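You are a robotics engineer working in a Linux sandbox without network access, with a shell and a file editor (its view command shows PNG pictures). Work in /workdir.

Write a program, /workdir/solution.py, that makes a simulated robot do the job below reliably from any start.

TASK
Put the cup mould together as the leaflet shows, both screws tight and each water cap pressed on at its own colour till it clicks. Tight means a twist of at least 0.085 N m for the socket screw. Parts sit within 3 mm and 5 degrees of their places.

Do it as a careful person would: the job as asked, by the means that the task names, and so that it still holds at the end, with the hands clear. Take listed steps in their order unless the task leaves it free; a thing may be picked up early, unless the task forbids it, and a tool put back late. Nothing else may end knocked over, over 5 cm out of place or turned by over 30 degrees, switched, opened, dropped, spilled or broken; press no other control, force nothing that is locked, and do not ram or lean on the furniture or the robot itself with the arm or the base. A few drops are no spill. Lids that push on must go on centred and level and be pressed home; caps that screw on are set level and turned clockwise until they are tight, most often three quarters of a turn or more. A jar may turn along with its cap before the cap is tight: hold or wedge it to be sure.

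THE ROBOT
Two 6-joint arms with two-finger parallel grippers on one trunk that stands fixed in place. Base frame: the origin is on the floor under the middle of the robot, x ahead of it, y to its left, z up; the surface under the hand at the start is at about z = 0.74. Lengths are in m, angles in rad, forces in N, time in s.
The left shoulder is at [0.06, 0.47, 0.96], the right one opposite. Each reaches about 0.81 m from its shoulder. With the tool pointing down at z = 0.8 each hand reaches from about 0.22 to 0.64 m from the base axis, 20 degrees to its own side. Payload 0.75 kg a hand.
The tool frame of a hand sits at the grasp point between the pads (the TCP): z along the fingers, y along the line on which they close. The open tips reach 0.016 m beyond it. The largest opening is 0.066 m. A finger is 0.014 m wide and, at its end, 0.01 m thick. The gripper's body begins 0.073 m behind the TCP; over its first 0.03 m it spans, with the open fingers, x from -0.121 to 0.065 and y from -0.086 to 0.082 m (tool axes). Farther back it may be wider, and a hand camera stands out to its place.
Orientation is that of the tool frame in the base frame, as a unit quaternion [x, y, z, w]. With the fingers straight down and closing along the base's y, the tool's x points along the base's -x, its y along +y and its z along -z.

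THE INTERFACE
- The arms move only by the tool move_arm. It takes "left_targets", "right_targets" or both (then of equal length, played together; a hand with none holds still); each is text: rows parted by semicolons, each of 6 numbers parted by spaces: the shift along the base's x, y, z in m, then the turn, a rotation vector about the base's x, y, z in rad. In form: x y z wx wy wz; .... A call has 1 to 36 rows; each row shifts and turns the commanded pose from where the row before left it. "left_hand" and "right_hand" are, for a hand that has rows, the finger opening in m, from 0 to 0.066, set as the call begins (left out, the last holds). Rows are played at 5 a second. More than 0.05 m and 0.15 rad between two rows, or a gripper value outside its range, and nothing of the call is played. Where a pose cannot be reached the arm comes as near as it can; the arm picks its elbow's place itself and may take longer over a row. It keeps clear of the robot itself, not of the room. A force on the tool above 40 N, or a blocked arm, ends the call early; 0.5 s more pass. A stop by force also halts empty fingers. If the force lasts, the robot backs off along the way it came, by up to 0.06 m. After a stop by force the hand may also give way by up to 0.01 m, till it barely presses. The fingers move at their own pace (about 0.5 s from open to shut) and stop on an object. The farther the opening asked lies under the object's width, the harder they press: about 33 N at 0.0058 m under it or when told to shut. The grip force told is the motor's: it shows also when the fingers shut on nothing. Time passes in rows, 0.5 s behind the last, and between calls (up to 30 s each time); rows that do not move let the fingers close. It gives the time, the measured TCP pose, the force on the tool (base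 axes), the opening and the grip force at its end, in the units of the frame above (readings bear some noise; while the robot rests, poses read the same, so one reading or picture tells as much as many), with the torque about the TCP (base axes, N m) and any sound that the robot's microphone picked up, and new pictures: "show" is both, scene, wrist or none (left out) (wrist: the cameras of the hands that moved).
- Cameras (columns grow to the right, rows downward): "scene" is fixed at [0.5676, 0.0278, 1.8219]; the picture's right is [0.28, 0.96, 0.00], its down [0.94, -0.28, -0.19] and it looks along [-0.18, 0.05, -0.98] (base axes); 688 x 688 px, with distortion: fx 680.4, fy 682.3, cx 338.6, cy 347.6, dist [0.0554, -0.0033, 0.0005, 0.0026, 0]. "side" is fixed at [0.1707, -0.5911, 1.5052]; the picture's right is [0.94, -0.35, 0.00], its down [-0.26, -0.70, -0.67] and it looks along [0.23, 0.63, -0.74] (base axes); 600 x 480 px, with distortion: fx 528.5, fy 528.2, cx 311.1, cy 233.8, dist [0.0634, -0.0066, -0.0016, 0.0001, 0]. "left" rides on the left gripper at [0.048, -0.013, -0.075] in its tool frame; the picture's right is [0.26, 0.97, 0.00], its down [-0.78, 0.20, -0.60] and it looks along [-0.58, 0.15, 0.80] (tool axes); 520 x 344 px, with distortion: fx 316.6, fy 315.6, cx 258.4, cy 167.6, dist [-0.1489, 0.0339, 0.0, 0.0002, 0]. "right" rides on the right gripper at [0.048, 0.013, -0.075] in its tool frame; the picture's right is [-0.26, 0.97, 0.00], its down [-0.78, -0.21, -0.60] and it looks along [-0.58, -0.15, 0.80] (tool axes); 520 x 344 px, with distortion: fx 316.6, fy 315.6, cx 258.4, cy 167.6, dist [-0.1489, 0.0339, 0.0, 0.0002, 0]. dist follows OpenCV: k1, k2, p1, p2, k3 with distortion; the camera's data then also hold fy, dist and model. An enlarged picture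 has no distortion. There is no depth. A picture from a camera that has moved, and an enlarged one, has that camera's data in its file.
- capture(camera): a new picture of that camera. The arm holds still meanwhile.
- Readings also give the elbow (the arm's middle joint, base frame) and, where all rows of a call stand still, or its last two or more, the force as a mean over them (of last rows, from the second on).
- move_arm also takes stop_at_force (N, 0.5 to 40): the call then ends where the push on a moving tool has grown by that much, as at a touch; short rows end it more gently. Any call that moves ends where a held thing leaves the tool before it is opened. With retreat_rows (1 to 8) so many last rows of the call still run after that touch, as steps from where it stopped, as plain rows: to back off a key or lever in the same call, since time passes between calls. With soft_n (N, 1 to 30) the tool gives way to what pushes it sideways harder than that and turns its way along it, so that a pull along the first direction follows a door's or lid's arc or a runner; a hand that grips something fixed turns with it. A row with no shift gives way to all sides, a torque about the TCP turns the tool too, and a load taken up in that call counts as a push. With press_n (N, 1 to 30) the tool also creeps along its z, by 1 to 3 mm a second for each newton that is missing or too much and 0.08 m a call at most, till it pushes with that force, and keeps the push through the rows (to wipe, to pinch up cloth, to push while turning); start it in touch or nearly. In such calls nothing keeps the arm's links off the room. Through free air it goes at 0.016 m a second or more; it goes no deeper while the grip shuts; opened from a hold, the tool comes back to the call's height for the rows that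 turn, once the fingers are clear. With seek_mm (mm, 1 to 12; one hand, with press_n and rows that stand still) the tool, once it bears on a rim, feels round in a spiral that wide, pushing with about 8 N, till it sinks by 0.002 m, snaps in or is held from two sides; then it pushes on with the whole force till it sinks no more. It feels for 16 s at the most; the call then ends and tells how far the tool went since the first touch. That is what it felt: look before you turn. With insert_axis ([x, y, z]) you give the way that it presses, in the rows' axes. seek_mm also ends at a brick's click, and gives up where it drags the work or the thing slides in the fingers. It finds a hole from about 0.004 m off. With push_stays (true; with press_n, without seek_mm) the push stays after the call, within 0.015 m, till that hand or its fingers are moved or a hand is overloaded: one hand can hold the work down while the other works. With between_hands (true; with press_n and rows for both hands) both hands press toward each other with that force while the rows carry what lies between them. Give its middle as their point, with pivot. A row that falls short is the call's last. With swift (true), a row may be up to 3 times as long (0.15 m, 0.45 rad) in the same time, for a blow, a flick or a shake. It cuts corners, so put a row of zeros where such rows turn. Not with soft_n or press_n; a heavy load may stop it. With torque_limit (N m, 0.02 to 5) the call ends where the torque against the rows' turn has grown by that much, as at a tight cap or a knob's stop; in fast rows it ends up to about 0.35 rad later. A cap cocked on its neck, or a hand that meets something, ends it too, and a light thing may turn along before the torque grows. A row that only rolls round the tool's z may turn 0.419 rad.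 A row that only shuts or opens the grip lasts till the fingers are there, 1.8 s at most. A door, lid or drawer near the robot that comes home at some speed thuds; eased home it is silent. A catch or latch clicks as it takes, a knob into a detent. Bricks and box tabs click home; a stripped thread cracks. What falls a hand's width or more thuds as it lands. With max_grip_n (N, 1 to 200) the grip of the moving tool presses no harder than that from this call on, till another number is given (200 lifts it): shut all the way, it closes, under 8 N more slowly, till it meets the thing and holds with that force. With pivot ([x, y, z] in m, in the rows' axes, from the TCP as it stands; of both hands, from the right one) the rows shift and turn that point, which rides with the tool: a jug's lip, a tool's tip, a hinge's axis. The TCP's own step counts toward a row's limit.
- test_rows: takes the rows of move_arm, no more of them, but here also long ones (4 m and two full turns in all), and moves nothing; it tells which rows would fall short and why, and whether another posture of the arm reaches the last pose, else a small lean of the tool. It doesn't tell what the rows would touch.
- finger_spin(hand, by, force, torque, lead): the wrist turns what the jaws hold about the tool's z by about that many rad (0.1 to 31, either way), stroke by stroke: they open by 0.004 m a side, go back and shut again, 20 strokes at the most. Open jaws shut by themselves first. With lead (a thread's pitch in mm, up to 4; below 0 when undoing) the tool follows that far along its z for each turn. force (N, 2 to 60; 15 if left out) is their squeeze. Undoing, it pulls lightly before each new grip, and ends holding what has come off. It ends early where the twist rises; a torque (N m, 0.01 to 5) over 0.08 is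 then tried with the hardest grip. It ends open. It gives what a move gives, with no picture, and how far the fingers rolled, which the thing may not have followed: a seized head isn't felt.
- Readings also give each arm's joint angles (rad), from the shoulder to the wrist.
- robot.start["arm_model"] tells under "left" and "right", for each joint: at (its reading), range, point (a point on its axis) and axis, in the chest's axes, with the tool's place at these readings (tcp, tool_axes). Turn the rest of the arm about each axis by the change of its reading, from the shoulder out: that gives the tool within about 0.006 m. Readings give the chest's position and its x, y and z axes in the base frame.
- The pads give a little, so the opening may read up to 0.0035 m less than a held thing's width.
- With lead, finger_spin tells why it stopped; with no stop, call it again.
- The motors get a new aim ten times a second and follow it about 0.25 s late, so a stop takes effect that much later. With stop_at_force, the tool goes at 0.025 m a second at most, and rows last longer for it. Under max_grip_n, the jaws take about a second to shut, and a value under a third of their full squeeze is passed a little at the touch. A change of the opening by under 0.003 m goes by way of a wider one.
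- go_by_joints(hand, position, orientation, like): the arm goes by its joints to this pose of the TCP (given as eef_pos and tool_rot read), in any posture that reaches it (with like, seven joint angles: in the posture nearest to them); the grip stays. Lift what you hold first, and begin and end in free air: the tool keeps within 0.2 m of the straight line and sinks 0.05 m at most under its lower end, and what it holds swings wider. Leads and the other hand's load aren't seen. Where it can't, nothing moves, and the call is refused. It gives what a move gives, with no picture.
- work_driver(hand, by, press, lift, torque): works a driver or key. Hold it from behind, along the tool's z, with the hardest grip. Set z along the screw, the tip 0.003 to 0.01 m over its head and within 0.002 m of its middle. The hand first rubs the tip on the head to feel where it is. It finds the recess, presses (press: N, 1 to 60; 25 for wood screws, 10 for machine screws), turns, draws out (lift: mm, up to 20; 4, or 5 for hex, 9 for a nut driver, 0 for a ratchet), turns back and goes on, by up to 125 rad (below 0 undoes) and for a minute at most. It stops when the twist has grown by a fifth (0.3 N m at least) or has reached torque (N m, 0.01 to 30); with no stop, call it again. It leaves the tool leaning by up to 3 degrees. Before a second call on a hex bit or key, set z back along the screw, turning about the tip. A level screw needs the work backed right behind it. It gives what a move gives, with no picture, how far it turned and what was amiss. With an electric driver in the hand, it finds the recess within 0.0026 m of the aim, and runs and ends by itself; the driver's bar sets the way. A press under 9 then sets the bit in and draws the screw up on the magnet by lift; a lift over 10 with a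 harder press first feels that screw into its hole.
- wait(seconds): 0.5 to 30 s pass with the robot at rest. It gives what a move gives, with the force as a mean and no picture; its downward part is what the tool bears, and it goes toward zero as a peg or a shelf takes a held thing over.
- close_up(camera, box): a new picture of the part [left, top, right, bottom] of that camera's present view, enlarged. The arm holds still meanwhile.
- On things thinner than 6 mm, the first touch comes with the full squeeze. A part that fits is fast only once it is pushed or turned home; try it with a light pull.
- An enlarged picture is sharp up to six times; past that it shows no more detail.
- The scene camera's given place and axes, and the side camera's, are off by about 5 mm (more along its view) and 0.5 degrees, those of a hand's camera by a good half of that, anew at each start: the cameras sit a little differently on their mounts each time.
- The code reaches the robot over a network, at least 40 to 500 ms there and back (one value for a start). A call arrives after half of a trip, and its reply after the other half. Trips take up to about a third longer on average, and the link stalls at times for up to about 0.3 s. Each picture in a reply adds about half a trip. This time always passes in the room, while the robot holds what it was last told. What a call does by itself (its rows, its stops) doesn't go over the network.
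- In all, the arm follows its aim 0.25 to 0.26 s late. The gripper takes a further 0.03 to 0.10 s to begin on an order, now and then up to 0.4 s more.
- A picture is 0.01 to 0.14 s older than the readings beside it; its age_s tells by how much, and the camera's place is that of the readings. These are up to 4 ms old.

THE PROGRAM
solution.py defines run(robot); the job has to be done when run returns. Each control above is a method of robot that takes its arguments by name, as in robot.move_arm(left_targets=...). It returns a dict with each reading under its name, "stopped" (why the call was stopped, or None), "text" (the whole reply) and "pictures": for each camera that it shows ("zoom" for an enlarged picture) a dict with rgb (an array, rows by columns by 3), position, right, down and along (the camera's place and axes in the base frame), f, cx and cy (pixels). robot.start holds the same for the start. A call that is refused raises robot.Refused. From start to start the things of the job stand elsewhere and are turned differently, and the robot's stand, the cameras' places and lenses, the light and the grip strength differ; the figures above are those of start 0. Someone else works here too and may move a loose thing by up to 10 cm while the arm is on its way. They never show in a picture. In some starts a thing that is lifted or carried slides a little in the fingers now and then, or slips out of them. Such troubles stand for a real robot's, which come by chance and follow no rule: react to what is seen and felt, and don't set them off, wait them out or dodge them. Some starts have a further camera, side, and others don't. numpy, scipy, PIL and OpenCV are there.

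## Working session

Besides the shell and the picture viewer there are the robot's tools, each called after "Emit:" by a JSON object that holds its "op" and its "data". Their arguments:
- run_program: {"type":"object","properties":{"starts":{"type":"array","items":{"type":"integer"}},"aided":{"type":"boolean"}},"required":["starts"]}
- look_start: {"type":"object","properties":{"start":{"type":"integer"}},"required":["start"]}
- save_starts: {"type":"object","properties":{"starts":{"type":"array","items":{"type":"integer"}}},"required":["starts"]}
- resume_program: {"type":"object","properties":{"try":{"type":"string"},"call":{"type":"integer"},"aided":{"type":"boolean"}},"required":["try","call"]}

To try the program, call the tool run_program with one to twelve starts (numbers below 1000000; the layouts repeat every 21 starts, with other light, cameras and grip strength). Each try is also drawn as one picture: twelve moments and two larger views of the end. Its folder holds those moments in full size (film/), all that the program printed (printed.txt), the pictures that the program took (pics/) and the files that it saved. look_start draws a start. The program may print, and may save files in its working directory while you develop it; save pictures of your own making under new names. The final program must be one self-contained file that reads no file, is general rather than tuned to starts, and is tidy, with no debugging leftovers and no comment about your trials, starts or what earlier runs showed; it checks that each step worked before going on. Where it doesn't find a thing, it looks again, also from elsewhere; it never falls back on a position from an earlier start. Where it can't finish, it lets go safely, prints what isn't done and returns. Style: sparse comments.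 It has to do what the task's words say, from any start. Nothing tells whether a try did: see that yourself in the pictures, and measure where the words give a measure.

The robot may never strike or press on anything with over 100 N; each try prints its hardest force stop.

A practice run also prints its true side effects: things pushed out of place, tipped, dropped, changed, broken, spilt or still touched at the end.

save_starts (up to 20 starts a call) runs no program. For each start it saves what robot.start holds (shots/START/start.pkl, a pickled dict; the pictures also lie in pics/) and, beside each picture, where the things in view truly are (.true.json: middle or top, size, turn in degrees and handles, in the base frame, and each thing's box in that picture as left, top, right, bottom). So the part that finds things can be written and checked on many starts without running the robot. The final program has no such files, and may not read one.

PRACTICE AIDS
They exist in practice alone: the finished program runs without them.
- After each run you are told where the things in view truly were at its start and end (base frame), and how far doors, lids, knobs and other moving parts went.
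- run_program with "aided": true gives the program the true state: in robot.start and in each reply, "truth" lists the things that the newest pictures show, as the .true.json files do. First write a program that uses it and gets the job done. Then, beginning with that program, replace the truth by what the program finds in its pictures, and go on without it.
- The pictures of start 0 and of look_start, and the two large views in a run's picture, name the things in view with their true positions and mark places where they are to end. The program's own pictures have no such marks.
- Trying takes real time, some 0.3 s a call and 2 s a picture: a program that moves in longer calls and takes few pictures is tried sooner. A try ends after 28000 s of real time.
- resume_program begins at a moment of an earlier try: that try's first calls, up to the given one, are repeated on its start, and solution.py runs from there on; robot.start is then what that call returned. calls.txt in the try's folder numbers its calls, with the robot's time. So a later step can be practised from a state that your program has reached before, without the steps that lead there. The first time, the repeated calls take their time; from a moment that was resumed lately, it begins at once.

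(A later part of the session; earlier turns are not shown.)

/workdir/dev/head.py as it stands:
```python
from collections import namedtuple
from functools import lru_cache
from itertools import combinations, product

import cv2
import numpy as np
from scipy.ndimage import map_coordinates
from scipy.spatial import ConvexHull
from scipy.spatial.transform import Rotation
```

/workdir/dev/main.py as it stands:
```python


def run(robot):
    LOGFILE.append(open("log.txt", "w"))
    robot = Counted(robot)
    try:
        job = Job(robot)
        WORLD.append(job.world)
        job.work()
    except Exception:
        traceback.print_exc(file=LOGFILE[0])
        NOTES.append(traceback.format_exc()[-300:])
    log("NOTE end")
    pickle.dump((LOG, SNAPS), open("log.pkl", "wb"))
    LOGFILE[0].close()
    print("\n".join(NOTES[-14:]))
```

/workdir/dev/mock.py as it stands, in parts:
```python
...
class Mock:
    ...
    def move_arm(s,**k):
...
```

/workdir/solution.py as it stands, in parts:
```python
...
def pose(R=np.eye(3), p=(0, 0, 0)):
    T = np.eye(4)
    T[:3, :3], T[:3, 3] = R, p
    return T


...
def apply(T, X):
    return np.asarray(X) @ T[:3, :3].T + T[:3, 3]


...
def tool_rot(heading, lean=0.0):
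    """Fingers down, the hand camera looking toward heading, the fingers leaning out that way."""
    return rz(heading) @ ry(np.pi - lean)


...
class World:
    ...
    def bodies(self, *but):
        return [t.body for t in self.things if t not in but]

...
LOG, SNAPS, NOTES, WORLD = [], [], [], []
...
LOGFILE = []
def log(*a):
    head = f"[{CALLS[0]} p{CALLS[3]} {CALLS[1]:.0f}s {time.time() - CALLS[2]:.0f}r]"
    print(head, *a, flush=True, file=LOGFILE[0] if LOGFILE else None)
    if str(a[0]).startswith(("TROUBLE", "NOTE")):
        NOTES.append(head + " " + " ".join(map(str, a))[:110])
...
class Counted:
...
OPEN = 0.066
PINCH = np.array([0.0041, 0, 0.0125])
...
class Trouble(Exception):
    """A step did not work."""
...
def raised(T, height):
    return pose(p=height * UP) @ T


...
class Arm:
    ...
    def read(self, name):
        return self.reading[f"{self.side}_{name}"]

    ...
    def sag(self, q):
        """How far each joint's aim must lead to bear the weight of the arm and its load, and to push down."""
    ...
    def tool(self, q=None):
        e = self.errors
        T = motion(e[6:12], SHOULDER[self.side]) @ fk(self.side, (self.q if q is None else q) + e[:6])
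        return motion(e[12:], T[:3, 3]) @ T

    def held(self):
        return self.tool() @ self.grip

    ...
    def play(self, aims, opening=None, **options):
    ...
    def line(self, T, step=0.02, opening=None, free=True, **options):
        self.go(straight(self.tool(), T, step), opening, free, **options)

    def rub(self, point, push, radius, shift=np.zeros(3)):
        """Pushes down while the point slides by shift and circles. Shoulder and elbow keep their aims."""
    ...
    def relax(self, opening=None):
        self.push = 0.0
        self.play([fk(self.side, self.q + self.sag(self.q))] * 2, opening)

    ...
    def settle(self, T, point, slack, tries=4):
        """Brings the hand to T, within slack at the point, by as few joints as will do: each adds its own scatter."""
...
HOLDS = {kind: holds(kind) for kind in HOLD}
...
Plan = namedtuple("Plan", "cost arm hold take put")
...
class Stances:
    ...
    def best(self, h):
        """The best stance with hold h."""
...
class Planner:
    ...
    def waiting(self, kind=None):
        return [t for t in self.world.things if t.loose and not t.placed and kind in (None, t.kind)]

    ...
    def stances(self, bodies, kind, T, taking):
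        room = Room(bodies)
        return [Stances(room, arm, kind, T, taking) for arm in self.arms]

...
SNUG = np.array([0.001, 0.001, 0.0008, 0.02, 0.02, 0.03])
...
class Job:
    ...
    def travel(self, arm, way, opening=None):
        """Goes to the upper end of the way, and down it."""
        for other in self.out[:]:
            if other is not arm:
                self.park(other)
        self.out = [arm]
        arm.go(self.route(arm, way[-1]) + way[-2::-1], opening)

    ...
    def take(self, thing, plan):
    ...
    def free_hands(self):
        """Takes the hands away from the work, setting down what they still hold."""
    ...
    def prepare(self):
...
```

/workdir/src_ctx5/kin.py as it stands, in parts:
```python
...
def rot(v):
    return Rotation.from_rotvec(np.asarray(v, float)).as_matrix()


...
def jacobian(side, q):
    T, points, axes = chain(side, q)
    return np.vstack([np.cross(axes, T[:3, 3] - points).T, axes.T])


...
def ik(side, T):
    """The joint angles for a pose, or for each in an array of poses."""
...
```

```bash
cd /workdir && cat dev/build.py && cat > dev/x_slip.py <<'E'


DATA = []


def jitter(job, arm):
    T = pose(tool_rot(-0.7, 0.3), (0.46, 0.1, 0.89))
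    job.travel(arm, [T], OPEN)
    arm.line(raised(T, -0.02), 0.005)
    total = np.zeros(6)

    def call(tag, rows, **k):
        nonlocal total
        rows = np.array(rows, float)
        total = total + rows.sum(0)
        r = job.robot.move_arm(left_targets=";".join(" ".join(f"{v:.7f}" for v in x) for x in rows), **k)
        arm.reading = r
        DATA.append((tag, total.copy(), arm.q, np.r_[arm.read("contact_force"), arm.read("wrist_torque")], r["t"], arm.width))
    z, e = np.zeros(6), np.eye(6)
    DATA.append(("aim", arm.aim.copy(), arm.sag(arm.q), arm.band.copy()))
    for _ in range(10): call("zero", [z, z])
    for _ in range(12): call("tiny", [1e-6 * e[0], z])
    for k in range(6): call("fingers", [z, z], left_hand=[0.0, 0.03][k % 2])
    for _ in range(30): call("down", [-0.0005 * e[2], z])
    for _ in range(50): call("up", [0.0005 * e[2], z])
    for _ in range(24): call("x", [0.0005 * e[0], z])
    for _ in range(24): call("y", [0.0005 * e[1], z])
    for _ in range(24): call("wz", [0.002 * e[5], z])
    for _ in range(24): call("wx", [0.002 * e[3], z])
    for k in range(20): call("bf", [(-1) ** k * 0.03 * e[2], z])
    for k in range(20): call("bf slow", [(-1) ** k * 0.003 * e[2]] * 10 + [z] * 4)
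    for k in range(20): call("bf ease", [(-1) ** k * 0.03 * e[2] * 0.5 ** (i + 1) for i in range(10)] + [z] * 2)
    for k in range(20): call("bf x", [(-1) ** k * 0.02 * e[0], z])
    call("back", [-total])
    arm.line(T, 0.01)


class Slip(Job):
    def withdraw(self, arm):
        if arm.load and self.testing:
            self.testing = False
            kind = arm.load.kind
            for rep in range(3):
                top = arm.tool()
                for push in (10, 14, 17, 20, 23, 26, 29, 32):
                    try:
                        arm.rub(arm.held()[:3, 3], push, 0)
                        arm.play([arm.aim] * 4)
                    except Stop as s:
                        log("NOTE stop", s)
                        break
                    dz = (arm.tool() - top)[2, 3] * 1e3
                    log("  push", kind, push, round(dz, 2), arm.read("contact_force"), arm.width, arm.read("gripper_force"))
                    if dz < -5:
                        break
                arm.line(raised(arm.tool(), -0.003), 0.0005, free=False)
                arm.play([arm.aim] * 4)
                log("NOTE slid", kind, round((arm.tool() - top)[2, 3] * 1e3, 1), arm.read("contact_force"), arm.read("gripper_force"))
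                arm.relax()
                arm.relax(0.03)
                arm.line(raised(top, 0.012), 0.004)
                arm.line(top, 0.001)
                arm.play([arm.aim] * 4)
                log("NOTE free", kind, arm.read("contact_force"))
                arm.settle(top, top[:3, 3], SNUG)
                arm.relax(0)
            arm.relax(0.03)
            arm.load = None
            Job.withdraw(self, arm)
            raise Trouble("done")
        Job.withdraw(self, arm)


def run(robot):
    LOGFILE.append(open("log.txt", "w"))
    robot = Counted(robot)
    try:
        job = Slip(robot)
        job.testing = False
        WORLD.append(job.world)
        job.prepare()
        jitter(job, job.arms[0])
        pickle.dump(DATA, open("jit.pkl", "wb"))
        for kind in ("pillar", "screw"):
            HOLDS[kind] = [h for h in HOLDS[kind] if h.lean < 0.45 and abs(apply(h.tool, PINCH)[0]) < 0.001 and apply(h.tool, PINCH)[2] > {"pillar": 0.04, "screw": 0.02}[kind]]
            plans = []
            for thing in job.planner.waiting(kind):
                for s in job.planner.stances(job.world.bodies(thing), kind, thing.T, True):
                    plans += [(hold.cost + s.best(h).cost, thing, Plan(0, s.arm, hold, s.best(h), None)) for h, hold in enumerate(HOLDS[kind])]
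            cost, thing, plan = min(plans, key=first)
            log("NOTE", kind, cost, plan.hold.lean)
            if cost < np.inf:
                job.testing = True
                try:
                    job.take(thing, plan)
                except Trouble as t:
                    log("NOTE", t)
                    job.testing = False
                    job.free_hands()
    except Exception:
        traceback.print_exc(file=LOGFILE[0])
        NOTES.append(traceback.format_exc()[-300:])
    LOGFILE[0].close()
    print("\n".join(NOTES[-20:]))
E
cp solution.py my/solution_015.py; python3 dev/build.py dev/x_slip.py 2>&1 | tail -2; tail -n 3 solution.py
```

```text
import sys
main=sys.argv[1] if len(sys.argv)>1 else 'dev/main.py'
files=['dev/head.py']+[f'src/{n}.py' for n in('kin','shapes','parts','vision','find','world')]+['dev/log.py']+[f'src/{n}.py' for n in('arm','plan','order','job')]+[main]
s=''.join(open(f).read() for f in files)
open('solution.py','w').write(s); compile(s,'solution.py','exec')
        NOTES.append(traceback.format_exc()[-300:])
    LOGFILE[0].close()
    print("\n".join(NOTES[-20:]))
```

Emit:
{"op": "run_program", "data": {"starts": [6,2]}}

```text
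start 6: the program ran to its end; ended at 742 s after 477 calls; force stops 0; side effects: none; picture: runs/016_start6/film.png
truly, at the start (base frame, m): blue stripper plate middle [0.363, 0.371, 0.745], turned -130.0 degrees; thick cavity plate middle [0.485, 0.408, 0.754], turned -86.0 degrees; black runner plate middle [0.595, 0.367, 0.747], turned 83.0 degrees; guide pillar middle [0.597, 0.18, 0.779], turned -90.0 degrees; copper core middle [0.42, -0.338, 0.767], turned -47.0 degrees; brass stripper ring middle [0.549, -0.007, 0.745], turned -61.0 degrees; steel cavity insert middle [0.301, -0.065, 0.76], turned -18.0 degrees; guide pillar middle [0.597, 0.135, 0.779], turned -90.0 degrees; copper core middle [0.502, -0.098, 0.767], turned 172.0 degrees; brass stripper ring middle [0.479, -0.198, 0.745], turned 115.0 degrees; steel cavity insert middle [0.369, 0.176, 0.76], turned -25.0 degrees; sprue bush middle [0.4, 0.309, 0.753], turned 27.0 degrees; wide locating ring middle [0.4, -0.101, 0.746], turned -160.0 degrees; socket screw middle [0.55, 0.106, 0.752], turned 33.0 degrees; socket screw middle [0.641, 0.064, 0.752], turned 163.0 degrees; blue water cap middle [0.482, 0.238, 0.753], turned 68.0 degrees
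truly, at the end (base frame, m): blue stripper plate middle [0.363, 0.371, 0.745], turned -130.0 degrees; thick cavity plate middle [0.485, 0.408, 0.754], turned -86.0 degrees; black runner plate middle [0.595, 0.367, 0.747], turned 83.0 degrees; guide pillar middle [0.598, 0.181, 0.779], turned -89.0 degrees; copper core middle [0.42, -0.338, 0.767], turned -47.0 degrees; brass stripper ring middle [0.549, -0.007, 0.745], turned -61.0 degrees; steel cavity insert middle [0.301, -0.065, 0.76], turned -18.0 degrees; guide pillar middle [0.597, 0.135, 0.779], turned -90.0 degrees; copper core middle [0.502, -0.098, 0.767], turned 172.0 degrees; brass stripper ring middle [0.479, -0.198, 0.745], turned 115.0 degrees; steel cavity insert middle [0.369, 0.176, 0.76], turned -25.0 degrees; sprue bush middle [0.4, 0.309, 0.753], turned 27.0 degrees; wide locating ring middle [0.4, -0.101, 0.746], turned -160.0 degrees; socket screw middle [0.542, 0.109, 0.744], turned 50.0 degrees; socket screw middle [0.641, 0.064, 0.752], turned 163.0 degrees; blue water cap middle [0.482, 0.238, 0.753], turned 68.0 degrees
[324 p21 516s 447r] NOTE pillar 0.9012810232328579 0.2617993877991494
[352 p23 557s 490r] NOTE slid pillar -1.7 [-0.7, -0.2, 6.6] 21.3
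[357 p23 564s 496r] NOTE free pillar [0.5, -0.1, 1.5]
[380 p23 596s 528r] NOTE slid pillar -0.4 [-1.3, 0.0, 6.1] 21.2
[385 p23 604s 535r] NOTE free pillar [0.0, -0.4, 2.8]
[408 p23 636s 566r] NOTE slid pillar -0.4 [0.7, -0.8, 7.3] 20.8
[413 p23 645s 573r] NOTE free pillar [2.6, -1.1, 1.4]
[419 p23 654s 580r] NOTE done
[421 p23 656s 582r] NOTE screw 1.1760830242972817 0.3839724354387525
[441 p25 684s 611r] NOTE slid screw -4.8 [-6.1, 4.3, 4.1] 20.7
[446 p25 693s 619r] NOTE free screw [1.7, -0.4, 2.0]
[454 p25 705s 626r] NOTE slid screw -5.8 [-3.9, 2.9, 2.8] 16.1
[459 p25 714s 631r] NOTE free screw [-6.8, 4.0, 2.4]
[467 p25 725s 638r] NOTE slid screw -3.5 [-3.5, 3.2, 1.1] 16.5
[472 p25 734s 644r] NOTE free screw [-5.5, 4.4, 3.0]
[475 p25 740s 648r] NOTE done

start 2: the program ran to its end; ended at 783 s after 496 calls; force stops 0; side effects: none; picture: runs/016_start2/film.png
truly, at the start (base frame, m): blue stripper plate middle [0.28, 0.188, 0.745], turned -126.0 degrees; thick cavity plate middle [0.395, 0.244, 0.754], turned -90.0 degrees; black runner plate middle [0.523, 0.18, 0.747], turned 91.0 degrees; guide pillar middle [0.547, 0.03, 0.779], turned -90.0 degrees; copper core middle [0.568, -0.422, 0.767], turned -38.0 degrees; brass stripper ring middle [0.305, -0.435, 0.745], turned 146.0 degrees; steel cavity insert middle [0.299, -0.175, 0.76], turned 26.0 degrees; guide pillar middle [0.547, -0.015, 0.779], turned -90.0 degrees; copper core middle [0.486, -0.08, 0.767], turned -149.0 degrees; brass stripper ring middle [0.611, -0.106, 0.745], turned 89.0 degrees; steel cavity insert middle [0.291, -0.35, 0.76], turned 79.0 degrees; sprue bush middle [0.378, -0.296, 0.753], turned -166.0 degrees; wide locating ring middle [0.476, -0.477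, 0.746], turned -97.0 degrees; socket screw middle [0.441, -0.24, 0.752], turned -78.0 degrees; socket screw middle [0.499, -0.283, 0.752], turned -34.0 degrees; blue water cap middle [0.276, 0.046, 0.753], turned 91.0 degrees
truly, at the end (base frame, m): blue stripper plate middle [0.28, 0.188, 0.745], turned -126.0 degrees; thick cavity plate middle [0.395, 0.244, 0.754], turned -90.0 degrees; black runner plate middle [0.523, 0.18, 0.747], turned 91.0 degrees; guide pillar middle [0.547, 0.029, 0.779], turned -84.0 degrees; copper core middle [0.568, -0.422, 0.767], turned -38.0 degrees; brass stripper ring middle [0.305, -0.435, 0.745], turned 146.0 degrees; steel cavity insert middle [0.299, -0.175, 0.76], turned 26.0 degrees; guide pillar middle [0.547, -0.015, 0.779], turned -90.0 degrees; copper core middle [0.486, -0.08, 0.767], turned -149.0 degrees; brass stripper ring middle [0.611, -0.106, 0.745], turned 89.0 degrees; steel cavity insert middle [0.291, -0.35, 0.76], turned 79.0 degrees; sprue bush middle [0.378, -0.296, 0.753], turned -166.0 degrees; wide locating ring middle [0.476, -0.477, 0.746], turned -97.0 degrees; socket screw middle [0.442, -0.24, 0.752], turned -70.0 degrees; socket screw middle [0.499, -0.283, 0.752], turned -34.0 degrees; blue water cap middle [0.276, 0.046, 0.753], turned 91.0 degrees
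[321 p18 512s 431r] NOTE pillar 1.6217006076921605 0.3839724354387525
[349 p20 552s 473r] NOTE slid pillar 0.3 [-2.0, 2.4, 9.5] 25.2
[354 p20 561s 480r] NOTE free pillar [1.0, -0.9, 3.0]
[374 p20 590s 508r] NOTE slid pillar -2.0 [-6.0, 5.6, 6.8] 25.0
[379 p20 598s 516r] NOTE free pillar [2.3, -0.9, 1.2]
[402 p20 630s 547r] NOTE slid pillar -0.8 [-8.6, 7.3, 4.6] 24.6
[407 p20 639s 553r] NOTE free pillar [-7.5, 6.5, 0.5]
[414 p20 648s 561r] NOTE done
[415 p20 649s 562r] NOTE screw 1.1412716281811763 0.0
[437 p22 692s 603r] NOTE slid screw -4.7 [-4.4, -1.6, 9.3] 25.3
[442 p22 700s 611r] NOTE free screw [0.8, 1.1, 3.5]
[461 p22 728s 639r] NOTE slid screw 0.2 [2.9, 2.6, 8.7] 25.0
[466 p22 736s 645r] NOTE free screw [-2.6, -1.2, 2.5]
[487 p22 766s 673r] NOTE slid screw -0.2 [1.7, 1.4, 9.2] 24.9
[492 p22 776s 682r] NOTE free screw [-3.8, -1.6, 2.6]
[495 p22 782s 687r] NOTE done
```

```bash
cd /workdir && cp my/solution_015.py solution.py; for s in 6 2; do grep "push\|NOTE\|gripped" runs/016_start$s/log.txt | cut -d']' -f2- | cut -c1-100 | head -62; done
```

```text
 NOTE pillar 0.9012810232328579 0.2617993877991494
    gripped 0.0108 20.9 [  0.9  -0.    0.8   2.8 -15.7   4.8]
   push pillar 10 -1.43 [-4.6, 1.4, 6.2] 0.0107 21.0
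   push pillar 14 -1.22 [3.4, -3.1, 11.2] 0.0107 21.4
   push pillar 17 -0.68 [1.8, -1.4, 12.2] 0.0107 21.5
   push pillar 20 -1.33 [4.1, -3.0, 15.5] 0.0107 20.9
   push pillar 23 -0.66 [-3.5, 2.1, 15.1] 0.0107 21.6
   push pillar 26 -0.34 [-3.0, 1.3, 15.1] 0.0107 20.7
   push pillar 29 -1.75 [4.3, -3.7, 18.0] 0.0107 21.0
   push pillar 32 -1.29 [-2.3, 0.0, 19.3] 0.0107 20.8
 NOTE slid pillar -1.7 [-0.7, -0.2, 6.6] 21.3
 NOTE free pillar [0.5, -0.1, 1.5]
   push pillar 10 -0.62 [1.7, -1.4, 2.5] 0.0111 21.0
   push pillar 14 -1.18 [3.3, -2.5, 5.6] 0.0111 20.7
   push pillar 17 -1.18 [-0.7, 0.6, 5.8] 0.0111 20.9
   push pillar 20 -0.67 [-4.5, 2.4, 7.5] 0.0111 20.7
   push pillar 23 -0.67 [-0.8, 0.4, 10.7] 0.0111 21.0
   push pillar 26 -0.62 [0.8, -1.5, 11.3] 0.0111 20.6
   push pillar 29 -0.62 [0.7, -1.1, 13.3] 0.0111 21.1
   push pillar 32 -0.64 [0.9, -1.2, 13.9] 0.0111 20.6
 NOTE slid pillar -0.4 [-1.3, 0.0, 6.1] 21.2
 NOTE free pillar [0.0, -0.4, 2.8]
   push pillar 10 -0.11 [-3.1, 1.3, 2.1] 0.0107 20.9
   push pillar 14 0.42 [-2.7, 0.9, 3.9] 0.0107 20.7
   push pillar 17 0.47 [2.2, -1.5, 9.1] 0.0107 21.4
   push pillar 20 0.47 [0.5, -0.4, 7.5] 0.0107 21.0
   push pillar 23 -0.9 [-4.7, 2.0, 8.9] 0.0107 20.3
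   push pillar 26 0.14 [4.5, -2.5, 13.3] 0.0107 20.6
   push pillar 29 0.14 [0.6, -0.7, 14.5] 0.0107 21.1
   push pillar 32 0.22 [6.4, -2.6, 16.8] 0.0107 21.5
 NOTE slid pillar -0.4 [0.7, -0.8, 7.3] 20.8
 NOTE free pillar [2.6, -1.1, 1.4]
 NOTE done
 NOTE screw 1.1760830242972817 0.3839724354387525
    gripped 0.009 21.1 [  1.6  -0.8   1.7 -14.6 -15.6  -2.2]
   push screw 10 -0.52 [-0.6, 0.4, 8.9] 0.0089 21.2
   push screw 14 -1.59 [1.9, -0.6, 10.4] 0.0089 21.3
   push screw 17 -4.43 [3.2, -1.4, 11.3] 0.0088 21.1
   push screw 20 -5.18 [-0.2, 1.3, 10.9] 0.0088 21.2
 NOTE slid screw -4.8 [-6.1, 4.3, 4.1] 20.7
 NOTE free screw [1.7, -0.4, 2.0]
   push screw 10 -4.22 [2.9, -2.3, 0.6] 0.0 15.9
   push screw 14 -5.98 [-4.2, 2.1, 2.2] 0.0 16.6
 NOTE slid screw -5.8 [-3.9, 2.9, 2.8] 16.1
 NOTE free screw [-6.8, 4.0, 2.4]
   push screw 10 -4.07 [3.2, -1.5, 0.3] 0.0001 16.8
   push screw 14 -5.22 [2.4, -2.0, -0.6] 0.0001 16.6
 NOTE slid screw -3.5 [-3.5, 3.2, 1.1] 16.5
 NOTE free screw [-5.5, 4.4, 3.0]
 NOTE done
 NOTE pillar 1.6217006076921605 0.3839724354387525
    gripped 0.0109 25.4 [ 0.9 -1.9  3.6 -4.6 -5.3  2.6]
   push pillar 10 -0.07 [3.7, -3.1, 9.5] 0.0109 25.0
   push pillar 14 -0.07 [6.7, -6.2, 9.7] 0.0109 25.3
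   push pillar 17 0.35 [-2.6, 1.3, 10.1] 0.0109 24.8
   push pillar 20 -0.39 [-0.7, -0.6, 10.4] 0.0109 24.8
   push pillar 23 -0.38 [0.8, -1.0, 12.8] 0.0109 25.6
   push pillar 26 -0.83 [-3.1, 3.1, 15.8] 0.0109 24.4
   push pillar 29 -0.25 [-3.1, 2.3, 16.5] 0.0109 25.5
   push pillar 32 -0.4 [-5.1, 4.2, 17.8] 0.0109 25.1
 NOTE slid pillar 0.3 [-2.0, 2.4, 9.5] 25.2
 NOTE free pillar [1.0, -0.9, 3.0]
   push pillar 10 -1.61 [4.2, -2.2, 4.5] 0.0108 25.3
   push pillar 14 -2.65 [7.6, -6.7, 8.3] 0.0108 24.8
   push pillar 17 -1.27 [6.9, -7.1, 9.3] 0.0108 24.7
   push pillar 20 -2.01 [-3.1, 3.5, 9.5] 0.0108 25.3
   push pillar 23 -1.93 [3.9, -2.8, 12.3] 0.0108 24.5
   push pillar 26 -1.42 [-4.3, 3.4, 12.4] 0.0108 25.5
   push pillar 29 -1.86 [-2.5, 3.0, 14.6] 0.0108 25.0
   push pillar 32 -2.58 [-2.8, 3.1, 15.8] 0.0108 25.3
 NOTE slid pillar -2.0 [-6.0, 5.6, 6.8] 25.0
 NOTE free pillar [2.3, -0.9, 1.2]
   push pillar 10 -0.23 [-2.8, 1.8, 2.4] 0.0106 24.5
   push pillar 14 -0.58 [-7.2, 6.4, 2.8] 0.0106 24.9
   push pillar 17 -1.17 [4.9, -4.5, 9.1] 0.0106 25.3
   push pillar 20 -0.09 [-6.1, 4.0, 6.0] 0.0106 25.6
   push pillar 23 -0.83 [6.1, -6.0, 12.2] 0.0106 24.7
   push pillar 26 -1.57 [6.2, -5.6, 13.1] 0.0106 25.4
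   push pillar 29 -0.83 [-4.2, 2.2, 12.4] 0.0106 25.1
   push pillar 32 -0.12 [6.7, -5.9, 16.7] 0.0106 25.0
 NOTE slid pillar -0.8 [-8.6, 7.3, 4.6] 24.6
 NOTE free pillar [-7.5, 6.5, 0.5]
 NOTE done
 NOTE screw 1.1412716281811763 0.0
    gripped 0.009 25.0 [  0.5   0.3  -0.5  10.8 -15.7   4.2]
   push screw 10 -0.68 [-1.6, 0.2, 10.0] 0.009 24.9
   push screw 14 -0.68 [1.6, 0.8, 11.9] 0.0089 24.8
   push screw 17 -0.69 [-1.4, -0.7, 13.5] 0.0089 24.6
   push screw 20 -1.6 [0.2, 0.3, 15.0] 0.0089 25.2
   push screw 23 -2.04 [1.0, 1.6, 14.8] 0.0089 24.8
   push screw 26 -5.21 [-0.6, -0.6, 14.5] 0.0084 25.5
 NOTE slid screw -4.7 [-4.4, -1.6, 9.3] 25.3
 NOTE free screw [0.8, 1.1, 3.5]
   push screw 10 0.45 [2.7, 0.6, 2.9] 0.0087 25.1
   push screw 14 0.45 [2.8, 1.7, 5.7] 0.0087 25.1
   push screw 17 0.45 [-0.3, -1.2, 8.5] 0.0087 25.0
   push screw 20 -0.02 [2.2, 0.8, 9.3] 0.0087 24.8
   push screw 23 -0.02 [-0.2, -0.8, 10.6] 0.0087 24.8
   push screw 26 -0.02 [2.6, 1.0, 12.0] 0.0087 25.1
   push screw 29 0.66 [-0.4, -0.5, 11.8] 0.0087 25.4
   push screw 32 0.66 [-1.4, -0.6, 14.0] 0.0087 24.3
 NOTE slid screw 0.2 [2.9, 2.6, 8.7] 25.0
 NOTE free screw [-2.6, -1.2, 2.5]
   push screw 10 -0.22 [3.2, 2.7, 1.7] 0.0088 24.7
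   push screw 14 0.7 [2.6, 2.3, 3.8] 0.0088 24.8
   push screw 17 0.23 [1.9, 1.2, 6.3] 0.0088 25.6
   push screw 20 0.23 [-1.0, 0.4, 6.6] 0.0088 25.0
   push screw 23 0.23 [2.3, 1.0, 8.5] 0.0088 24.6
   push screw 26 0.23 [0.3, -0.3, 9.2] 0.0088 24.9
   push screw 29 0.23 [1.4, 0.4, 11.5] 0.0088 25.0
   push screw 32 -0.24 [-1.2, -1.0, 12.4] 0.0088 24.7
 NOTE slid screw -0.2 [1.7, 1.4, 9.2] 24.9
```

```bash
cd /workdir && export OMP_NUM_THREADS=1 && cat > dev/a5.py <<'E'
exec(open('dev/geo.py').read())
import sys
np.set_printoptions(precision=1,suppress=True,linewidth=220,floatmode='fixed')
D=pickle.load(open(f'runs/{sys.argv[1]}/jit.pkl','rb'))
_,aim,sag,band=D[0]; print(sag*1e3,band*1e3)
last=None;Rcum=np.eye(3);prev=np.zeros(6)
for tag,tot,q,F,t,w in D[1:]:
    Rcum=rot(tot[3:]-prev[3:])@Rcum; prev=tot
    A=pose(Rcum@aim[:3,:3],aim[:3,3]+tot[:3])
    qa=ik('left',A)
    tau=jacobian('left',q).T@F
    if tag in sys.argv[2:]:
        if tag!=last: print(tag)
        print('  q',(q-D[1][2])*1e3,'lead',(qa-q-sag)*1e3,'tau',np.round(-tau,2).tolist(),round(t,1))
    last=tag
E
python3 dev/a5.py 016_start6 zero tiny fingers down
```

```text
[  0.0 -19.1  -8.4  -0.0  -2.2  -0.0] [1.3 9.2 9.8 2.8 3.6 1.5]
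zero
  q [0.0 0.0 0.0 0.0 0.0 0.0] lead [ 0.8  6.6 10.8  3.2 -5.2 -0.0] tau [-0.18, 1.2, 0.84, -0.0, 0.11, 0.05] 128.8
  q [0.0 0.0 2.0 0.0 0.0 0.0] lead [ 0.8  6.6  8.8  3.2 -5.2 -0.0] tau [-0.31, 0.63, 0.51, -0.03, 0.04, 0.03] 129.8
  q [0.0 0.0 2.0 0.0 0.0 0.0] lead [ 0.8  6.6  8.8  3.2 -5.2 -0.0] tau [0.12, 1.19, 0.95, 0.09, 0.19, 0.03] 130.8
  q [0.0 0.0 2.0 0.0 0.0 0.0] lead [ 0.8  6.6  8.8  3.2 -5.2 -0.0] tau [0.16, 1.13, 0.88, 0.14, 0.17, 0.06] 131.9
  q [ 0.0  0.0  2.0  0.0 -2.0  0.0] lead [ 0.8  6.6  8.8  3.2 -3.2 -0.0] tau [0.4, 0.55, 0.21, 0.09, -0.11, -0.02] 132.9
  q [ 0.0  0.0  4.0  0.0 -2.0  0.0] lead [ 0.8  6.6  6.8  3.2 -3.2 -0.0] tau [0.15, 0.94, 0.56, 0.11, 0.03, 0.05] 134.2
  q [ 0.0  0.0  4.0  0.0 -2.0  0.0] lead [ 0.8  6.6  6.8  3.2 -3.2 -0.0] tau [0.24, 0.24, 0.32, 0.1, 0.08, 0.01] 135.2
  q [ 0.0  1.0  4.0  0.0 -2.0  0.0] lead [ 0.8  5.6  6.8  3.2 -3.2 -0.0] tau [0.08, 1.0, 0.63, 0.09, 0.06, 0.05] 136.2
  q [ 0.0  1.0  4.0  0.0 -2.0  0.0] lead [ 0.8  5.6  6.8  3.2 -3.2 -0.0] tau [-0.11, 0.89, 0.22, 0.03, -0.15, 0.06] 137.3
  q [ 0.0  1.0  4.0  0.0 -2.0  0.0] lead [ 0.8  5.6  6.8  3.2 -3.2 -0.0] tau [0.09, 0.51, 0.25, 0.05, -0.07, 0.02] 138.3
tiny
  q [ 0.0  1.0  4.0  0.0 -2.0  0.0] lead [ 0.8  5.6  6.8  3.2 -3.2 -0.0] tau [-0.04, 0.58, 0.21, 0.03, -0.09, 0.04] 139.3
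  q [ 0.0  1.0  6.0  0.0 -2.0  0.0] lead [ 0.8  5.6  4.8  3.2 -3.2 -0.0] tau [0.32, 0.46, -0.04, 0.11, -0.23, 0.02] 140.4
  q [ 0.0  1.0  6.0  0.0 -2.0  0.0] lead [ 0.8  5.6  4.8  3.2 -3.2 -0.0] tau [-0.2, 0.98, 0.6, 0.01, 0.08, 0.03] 141.6
  q [ 0.0  1.0  6.0  0.0 -2.0  0.0] lead [ 0.8  5.6  4.8  3.2 -3.1 -0.0] tau [-0.13, 0.41, 0.18, -0.04, -0.04, 0.0] 142.6
  q [ 0.0  1.0  6.0  0.0 -2.0  0.0] lead [ 0.8  5.6  4.8  3.2 -3.1  0.0] tau [0.31, 0.67, 0.06, 0.14, -0.22, 0.02] 143.6
  q [ 0.0  3.0  6.0  0.0 -2.0  0.0] lead [ 0.8  3.6  4.7  3.2 -3.1  0.0] tau [-0.22, 0.42, -0.11, 0.0, -0.24, 0.03] 144.7
  q [ 0.0  3.0  6.0  0.0 -2.0  0.0] lead [ 0.8  3.6  4.7  3.2 -3.1  0.0] tau [-0.01, 0.07, -0.26, 0.06, -0.23, 0.04] 145.8
  q [ 0.0  3.0  6.0  0.0 -2.0  0.0] lead [ 0.8  3.6  4.7  3.2 -3.1  0.0] tau [-0.21, 0.41, -0.09, -0.01, -0.24, 0.02] 146.8
  q [ 0.0  3.0  6.0  0.0 -2.0  0.0] lead [ 0.8  3.6  4.7  3.2 -3.1  0.0] tau [-0.0, 0.42, 0.05, -0.01, -0.13, -0.01] 147.8
  q [ 0.0  3.0  6.0  0.0 -2.0  0.0] lead [ 0.8  3.6  4.7  3.2 -3.1  0.0] tau [-0.33, 0.62, -0.12, -0.08, -0.33, 0.0] 148.9
  q [ 0.0  3.0  6.0  0.0 -2.0  0.0] lead [ 0.8  3.6  4.7  3.2 -3.1  0.0] tau [-0.05, -0.05, -0.47, 0.04, -0.35, 0.01] 149.9
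  q [ 0.0  3.0  6.0  0.0 -3.0  0.0] lead [ 0.8  3.6  4.7  3.2 -2.1  0.0] tau [-0.05, 0.44, -0.02, -0.01, -0.19, 0.0] 151.0
fingers
  q [ 0.0  3.0  6.0 -1.0 -3.0  4.0] lead [ 0.8  3.6  4.7  4.2 -2.1 -4.0] tau [-0.02, 0.23, -0.12, -0.07, -0.2, -0.04] 152.4
  q [ 2.0  3.0  6.0 -3.0 -3.0  6.0] lead [-1.2  3.6  4.7  6.2 -2.1 -6.0] tau [0.13, 0.1, -0.33, -0.03, -0.32, -0.05] 153.6
  q [ 2.0  3.0  6.0 -5.0 -3.0  9.0] lead [-1.2  3.6  4.7  8.2 -2.1 -9.0] tau [-0.19, 0.59, 0.03, -0.11, -0.2, -0.03] 154.8
  q [ 2.0  5.0  6.0 -5.0 -3.0  6.0] lead [-1.2  1.6  4.7  8.2 -2.1 -6.0] tau [-0.13, 0.41, -0.26, -0.08, -0.35, -0.02] 156.1
  q [  2.0   5.0   7.0   2.0 -10.0   2.0] lead [-1.2  1.6  3.7  1.2  4.9 -2.0] tau [0.65, 0.95, 1.28, 0.12, 0.51, -0.04] 157.3
  q [  2.0   5.0   9.0   2.0 -12.0   2.0] lead [-1.2  1.6  1.7  1.2  6.9 -2.0] tau [-0.14, 0.31, 1.36, -0.1, 0.77, -0.03] 158.6
down
  q [  2.0   5.0   9.0   2.0 -12.0   2.0] lead [-1.2  2.3  2.3  1.2  5.6 -2.0] tau [0.13, 0.13, 0.15, -0.02, -0.02, -0.03] 159.6
  q [  2.0   5.0  11.0   2.0 -16.0   2.0] lead [-1.2  3.0  0.9  1.2  8.3 -2.0] tau [-0.14, 0.99, 1.56, -0.08, 0.69, -0.03] 160.6
  q [  2.0   5.0  13.0   0.0 -16.0   4.0] lead [-1.2  3.7 -0.4  3.2  6.9 -4.0] tau [-0.49, 0.47, 0.6, -0.15, 0.25, 0.01] 161.7
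  q [  2.0   5.0  13.0   0.0 -17.0   4.0] lead [-1.2  4.4  0.2  3.2  6.6 -4.0] tau [0.31, 1.03, 0.94, 0.02, 0.21, -0.04] 162.7
  q [  2.0   5.0  13.0   0.0 -17.0   4.0] lead [-1.2  5.1  0.8  3.2  5.3 -4.0] tau [-0.03, 0.82, 0.92, -0.04, 0.28, -0.03] 163.7
  q [  2.0   5.0  13.0   0.0 -17.0   4.0] lead [-1.2  5.8  1.4  3.2  4.0 -4.0] tau [-0.53, 0.64, 0.73, -0.23, 0.21, -0.04] 164.7
  q [  2.0   5.0  13.0   0.0 -19.0   4.0] lead [-1.2  6.5  2.0  3.2  4.7 -4.0] tau [0.0, 0.12, -0.25, -0.07, -0.31, -0.04] 165.8
  q [  2.0   5.0  13.0   0.0 -19.0   4.0] lead [-1.2  7.2  2.6  3.2  3.4 -4.0] tau [-0.05, 0.46, -0.13, -0.05, -0.34, -0.02] 166.8
  q [  2.0   5.0  13.0   0.0 -19.0   4.0] lead [-1.2  7.9  3.1  3.2  2.1 -4.0] tau [-0.2, 1.09, 0.6, -0.06, -0.01, 0.0] 167.9
  q [  2.0   7.0  14.0   0.0 -23.0   6.0] lead [-1.2  6.6  2.7  3.2  4.8 -6.0] tau [-0.15, 0.51, -0.25, -0.09, -0.44, -0.02] 168.9
  q [  2.0   7.0  14.0   0.0 -26.0   6.0] lead [-1.2  7.3  3.3  3.2  6.5 -6.0] tau [0.26, 1.11, 0.77, 0.02, 0.11, -0.03] 170.0
  q [  2.0   7.0  14.0   0.0 -30.0   6.0] lead [-1.2  8.0  3.9  3.2  9.2 -6.0] tau [-0.09, 1.24, 1.0, -0.08, 0.2, -0.05] 171.0
  q [  2.0   8.0  14.0   0.0 -30.0   6.0] lead [-1.2  7.7  4.5  3.2  8.0 -6.0] tau [-0.27, 0.47, 0.13, -0.08, -0.14, 0.02] 172.0
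  q [  2.0  10.0  16.0   0.0 -30.0   6.0] lead [-1.2  6.5  3.1  3.2  6.7 -6.0] tau [-0.12, 1.24, 0.55, -0.06, -0.07, -0.01] 173.1
  q [  2.0  10.0  16.0   0.0 -30.0   6.0] lead [-1.2  7.2  3.6  3.2  5.4 -6.0] tau [0.48, 0.41, -0.23, 0.06, -0.37, -0.03] 174.1
  q [  2.0  10.0  16.0   0.0 -33.0   6.0] lead [-1.2  7.9  4.2  3.2  7.1 -6.0] tau [0.43, 1.29, 0.92, 0.1, 0.12, -0.01] 175.2
  q [  2.0  10.0  20.0   0.0 -37.0   6.0] lead [-1.2  8.6  0.8  3.2  9.8 -6.0] tau [0.31, 1.05, 1.16, 0.08, 0.39, -0.01] 176.2
  q [  2.0  10.0  20.0   0.0 -37.0   6.0] lead [-1.2  9.3  1.3  3.2  8.5 -6.0] tau [-0.31, 1.22, 1.04, -0.12, 0.25, -0.02] 177.2
  q [  2.0  10.0  21.0   0.0 -37.0   6.0] lead [-1.2 10.1  0.9  3.2  7.2 -6.0] tau [0.24, 1.0, 0.82, 0.03, 0.14, -0.03] 178.3
  q [  2.0  12.0  21.0   0.0 -38.0   6.0] lead [-1.2  8.8  1.5  3.2  6.9 -6.0] tau [-0.25, 1.23, 1.02, -0.07, 0.24, -0.0] 179.3
  q [  2.0  12.0  21.0   0.0 -42.0   6.0] lead [-1.2  9.5  2.0  3.2  9.6 -6.0] tau [-0.43, 1.35, 1.0, -0.11, 0.18, -0.01] 180.4
  q [  2.0  12.0  23.0   0.0 -42.0   6.0] lead [-1.2 10.3  0.6  3.2  8.4 -6.0] tau [-0.14, 1.56, 1.35, -0.02, 0.37, 0.02] 181.4
  q [  2.0  14.0  23.0   0.0 -44.0   6.0] lead [-1.2  9.0  1.1  3.2  9.1 -6.0] tau [-0.21, 1.46, 1.06, -0.06, 0.19, -0.0] 182.4
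  q [  2.0  14.0  23.0   0.0 -44.0   6.0] lead [-1.2  9.7  1.7  3.2  7.8 -6.0] tau [0.18, 1.28, 0.91, 0.02, 0.14, -0.02] 183.5
  q [  2.0  15.0  25.0   0.0 -47.0   6.0] lead [-1.2  9.5  0.2  3.2  9.5 -6.0] tau [0.38, 1.85, 1.64, 0.07, 0.47, -0.01] 184.5
  q [  2.0  15.0  25.0   0.0 -47.0   6.0] lead [-1.2 10.2  0.7  3.2  8.2 -6.0] tau [0.09, 1.12, 0.92, -0.03, 0.17, -0.04] 185.5
  q [  2.0  20.0  25.0   0.0 -47.0   6.0] lead [-1.2  5.9  1.3  3.2  6.9 -6.0] tau [0.21, 0.37, -0.2, 0.07, -0.36, 0.03] 186.6
  q [  2.0  20.0  25.0   0.0 -47.0   6.0] lead [-1.2  6.7  1.8  3.2  5.7 -6.0] tau [-0.04, 0.59, -0.43, -0.05, -0.56, -0.02] 187.6
  q [  2.0  20.0  25.0   0.0 -49.0   6.0] lead [-1.2  7.4  2.3  3.2  6.4 -6.0] tau [-0.08, 1.19, 0.43, -0.09, -0.13, -0.03] 188.6
  q [  4.0  20.0  25.0  -1.0 -49.0   6.0] lead [-3.2  8.2  2.9  4.2  5.1 -6.0] tau [0.07, 1.06, 0.45, 0.02, -0.09, 0.0] 189.7
```

```bash
cd /workdir; ls; wc -l src/*.py dev/*.py; cat dev/head.py dev/main.py dev/log.py dev/build.py
```

```text
dev
my
pics
runs
shots
solution.py
src
src_ctx4
src_ctx5
start0
   342 src/arm.py
    31 src/exp_common.py
    33 src/exp_common2.py
   120 src/find.py
   411 src/job.py
    98 src/kin.py
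   173 src/order.py
    49 src/parts.py
   222 src/plan.py
   139 src/shapes.py
   177 src/vision.py
   231 src/world.py
    10 dev/a1.py
    16 dev/a2.py
    20 dev/a3.py
    14 dev/a4.py
    15 dev/a5.py
     5 dev/build.py
    11 dev/f1.py
    11 dev/g1.py
    35 dev/g2.py
    34 dev/g3.py
    15 dev/g4.py
    25 dev/g5.py
    28 dev/g6.py
    13 dev/g7.py
    95 dev/geo.py
     7 dev/h1.py
    31 dev/h10.py
    22 dev/h11.py
     7 dev/h2.py
    28 dev/h3.py
    14 dev/h4.py
     7 dev/h5.py
    15 dev/h6.py
     9 dev/h7.py
    23 dev/h8.py
    21 dev/h9.py
     9 dev/head.py
    22 dev/k1.py
    30 dev/k2.py
    30 dev/k3.py
    11 dev/k4.py
    10 dev/k5.py
    16 dev/kin0.py
     6 dev/l1.py
    11 dev/l2.py
    24 dev/l3.py
    30 dev/l4.py
    36 dev/log.py
    16 dev/main.py
    30 dev/meas.py
    51 dev/mock.py
    25 dev/p1.py
     9 dev/p2.py
    14 dev/p3.py
     7 dev/p4.py
    11 dev/plot.py
    10 dev/s1.py
    12 dev/sheet.py
    21 dev/top.py
   104 dev/x_slip.py
  3102 total
from collections import namedtuple
from functools import lru_cache
from itertools import combinations, product

import cv2
import numpy as np
from scipy.ndimage import map_coordinates
from scipy.spatial import ConvexHull
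from scipy.spatial.transform import Rotation


def run(robot):
    LOGFILE.append(open("log.txt", "w"))
    robot = Counted(robot)
    try:
        job = Job(robot)
        WORLD.append(job.world)
        job.work()
    except Exception:
        traceback.print_exc(file=LOGFILE[0])
        NOTES.append(traceback.format_exc()[-300:])
    log("NOTE end")
    pickle.dump((LOG, SNAPS), open("log.pkl", "wb"))
    LOGFILE[0].close()
    print("\n".join(NOTES[-14:]))


import pickle, time, traceback
np.set_printoptions(precision=4, suppress=True, linewidth=200)
LOG, SNAPS, NOTES, WORLD = [], [], [], []
CALLS = [0, 0.0, time.time(), 0]
LOGFILE = []
def log(*a):
    head = f"[{CALLS[0]} p{CALLS[3]} {CALLS[1]:.0f}s {time.time() - CALLS[2]:.0f}r]"
    print(head, *a, flush=True, file=LOGFILE[0] if LOGFILE else None)
    if str(a[0]).startswith(("TROUBLE", "NOTE")):
        NOTES.append(head + " " + " ".join(map(str, a))[:110])
def snapshot(arm):
    w = WORLD[0]
    SNAPS.append(dict(p=CALLS[3], side=arm.side, q=arm.q, errors=arm.errors.copy(), cov=arm.cov.copy(), mount=arm.mount, width=arm.width,
                      load=w.things.index(arm.load) if arm.load in w.things else None, grip=arm.grip, tool=arm.tool(),
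                      things=[(t.kind, t.T.copy(), t.placed) for t in w.things], corrections=dict(w.corrections)))
class Counted:
    def __init__(s, robot):
        s.robot, s.start, s.Refused = robot, robot.start, robot.Refused
        s.seen = {}
    def __getattr__(s, name):
        def f(**k):
            CALLS[0] += 1
            r = getattr(s.robot, name)(**k)
            CALLS[1] = r.get("t", CALLS[1])
            CALLS[3] += bool(r.get("pictures"))
            if name not in ("capture", "close_up"):
                odd = [l for l in r["text"].split("\n") if not l.startswith(("t:", "left_", "right_", "chest", "stops so far")) and "joints allow" not in l]
                if odd: log("      TEXT", " | ".join(odd)[:300])
            for x in r.get("truth") or []:
                if "screw" in x["name"] and x["foot_top_z"][0] > 0.8:
                    key = tuple(np.round(x["centre"][:2], 2)); val = (x["foot_top_z"], x.get("yaw"))
                    if s.seen.get(key) != val and x["foot_top_z"][0] < 0.815: s.seen[key] = val; log("      TRUTH", x)
            return r
        return f
import sys
main=sys.argv[1] if len(sys.argv)>1 else 'dev/main.py'
files=['dev/head.py']+[f'src/{n}.py' for n in('kin','shapes','parts','vision','find','world')]+['dev/log.py']+[f'src/{n}.py' for n in('arm','plan','order','job')]+[main]
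s=''.join(open(f).read() for f in files)
open('solution.py','w').write(s); compile(s,'solution.py','exec')
```

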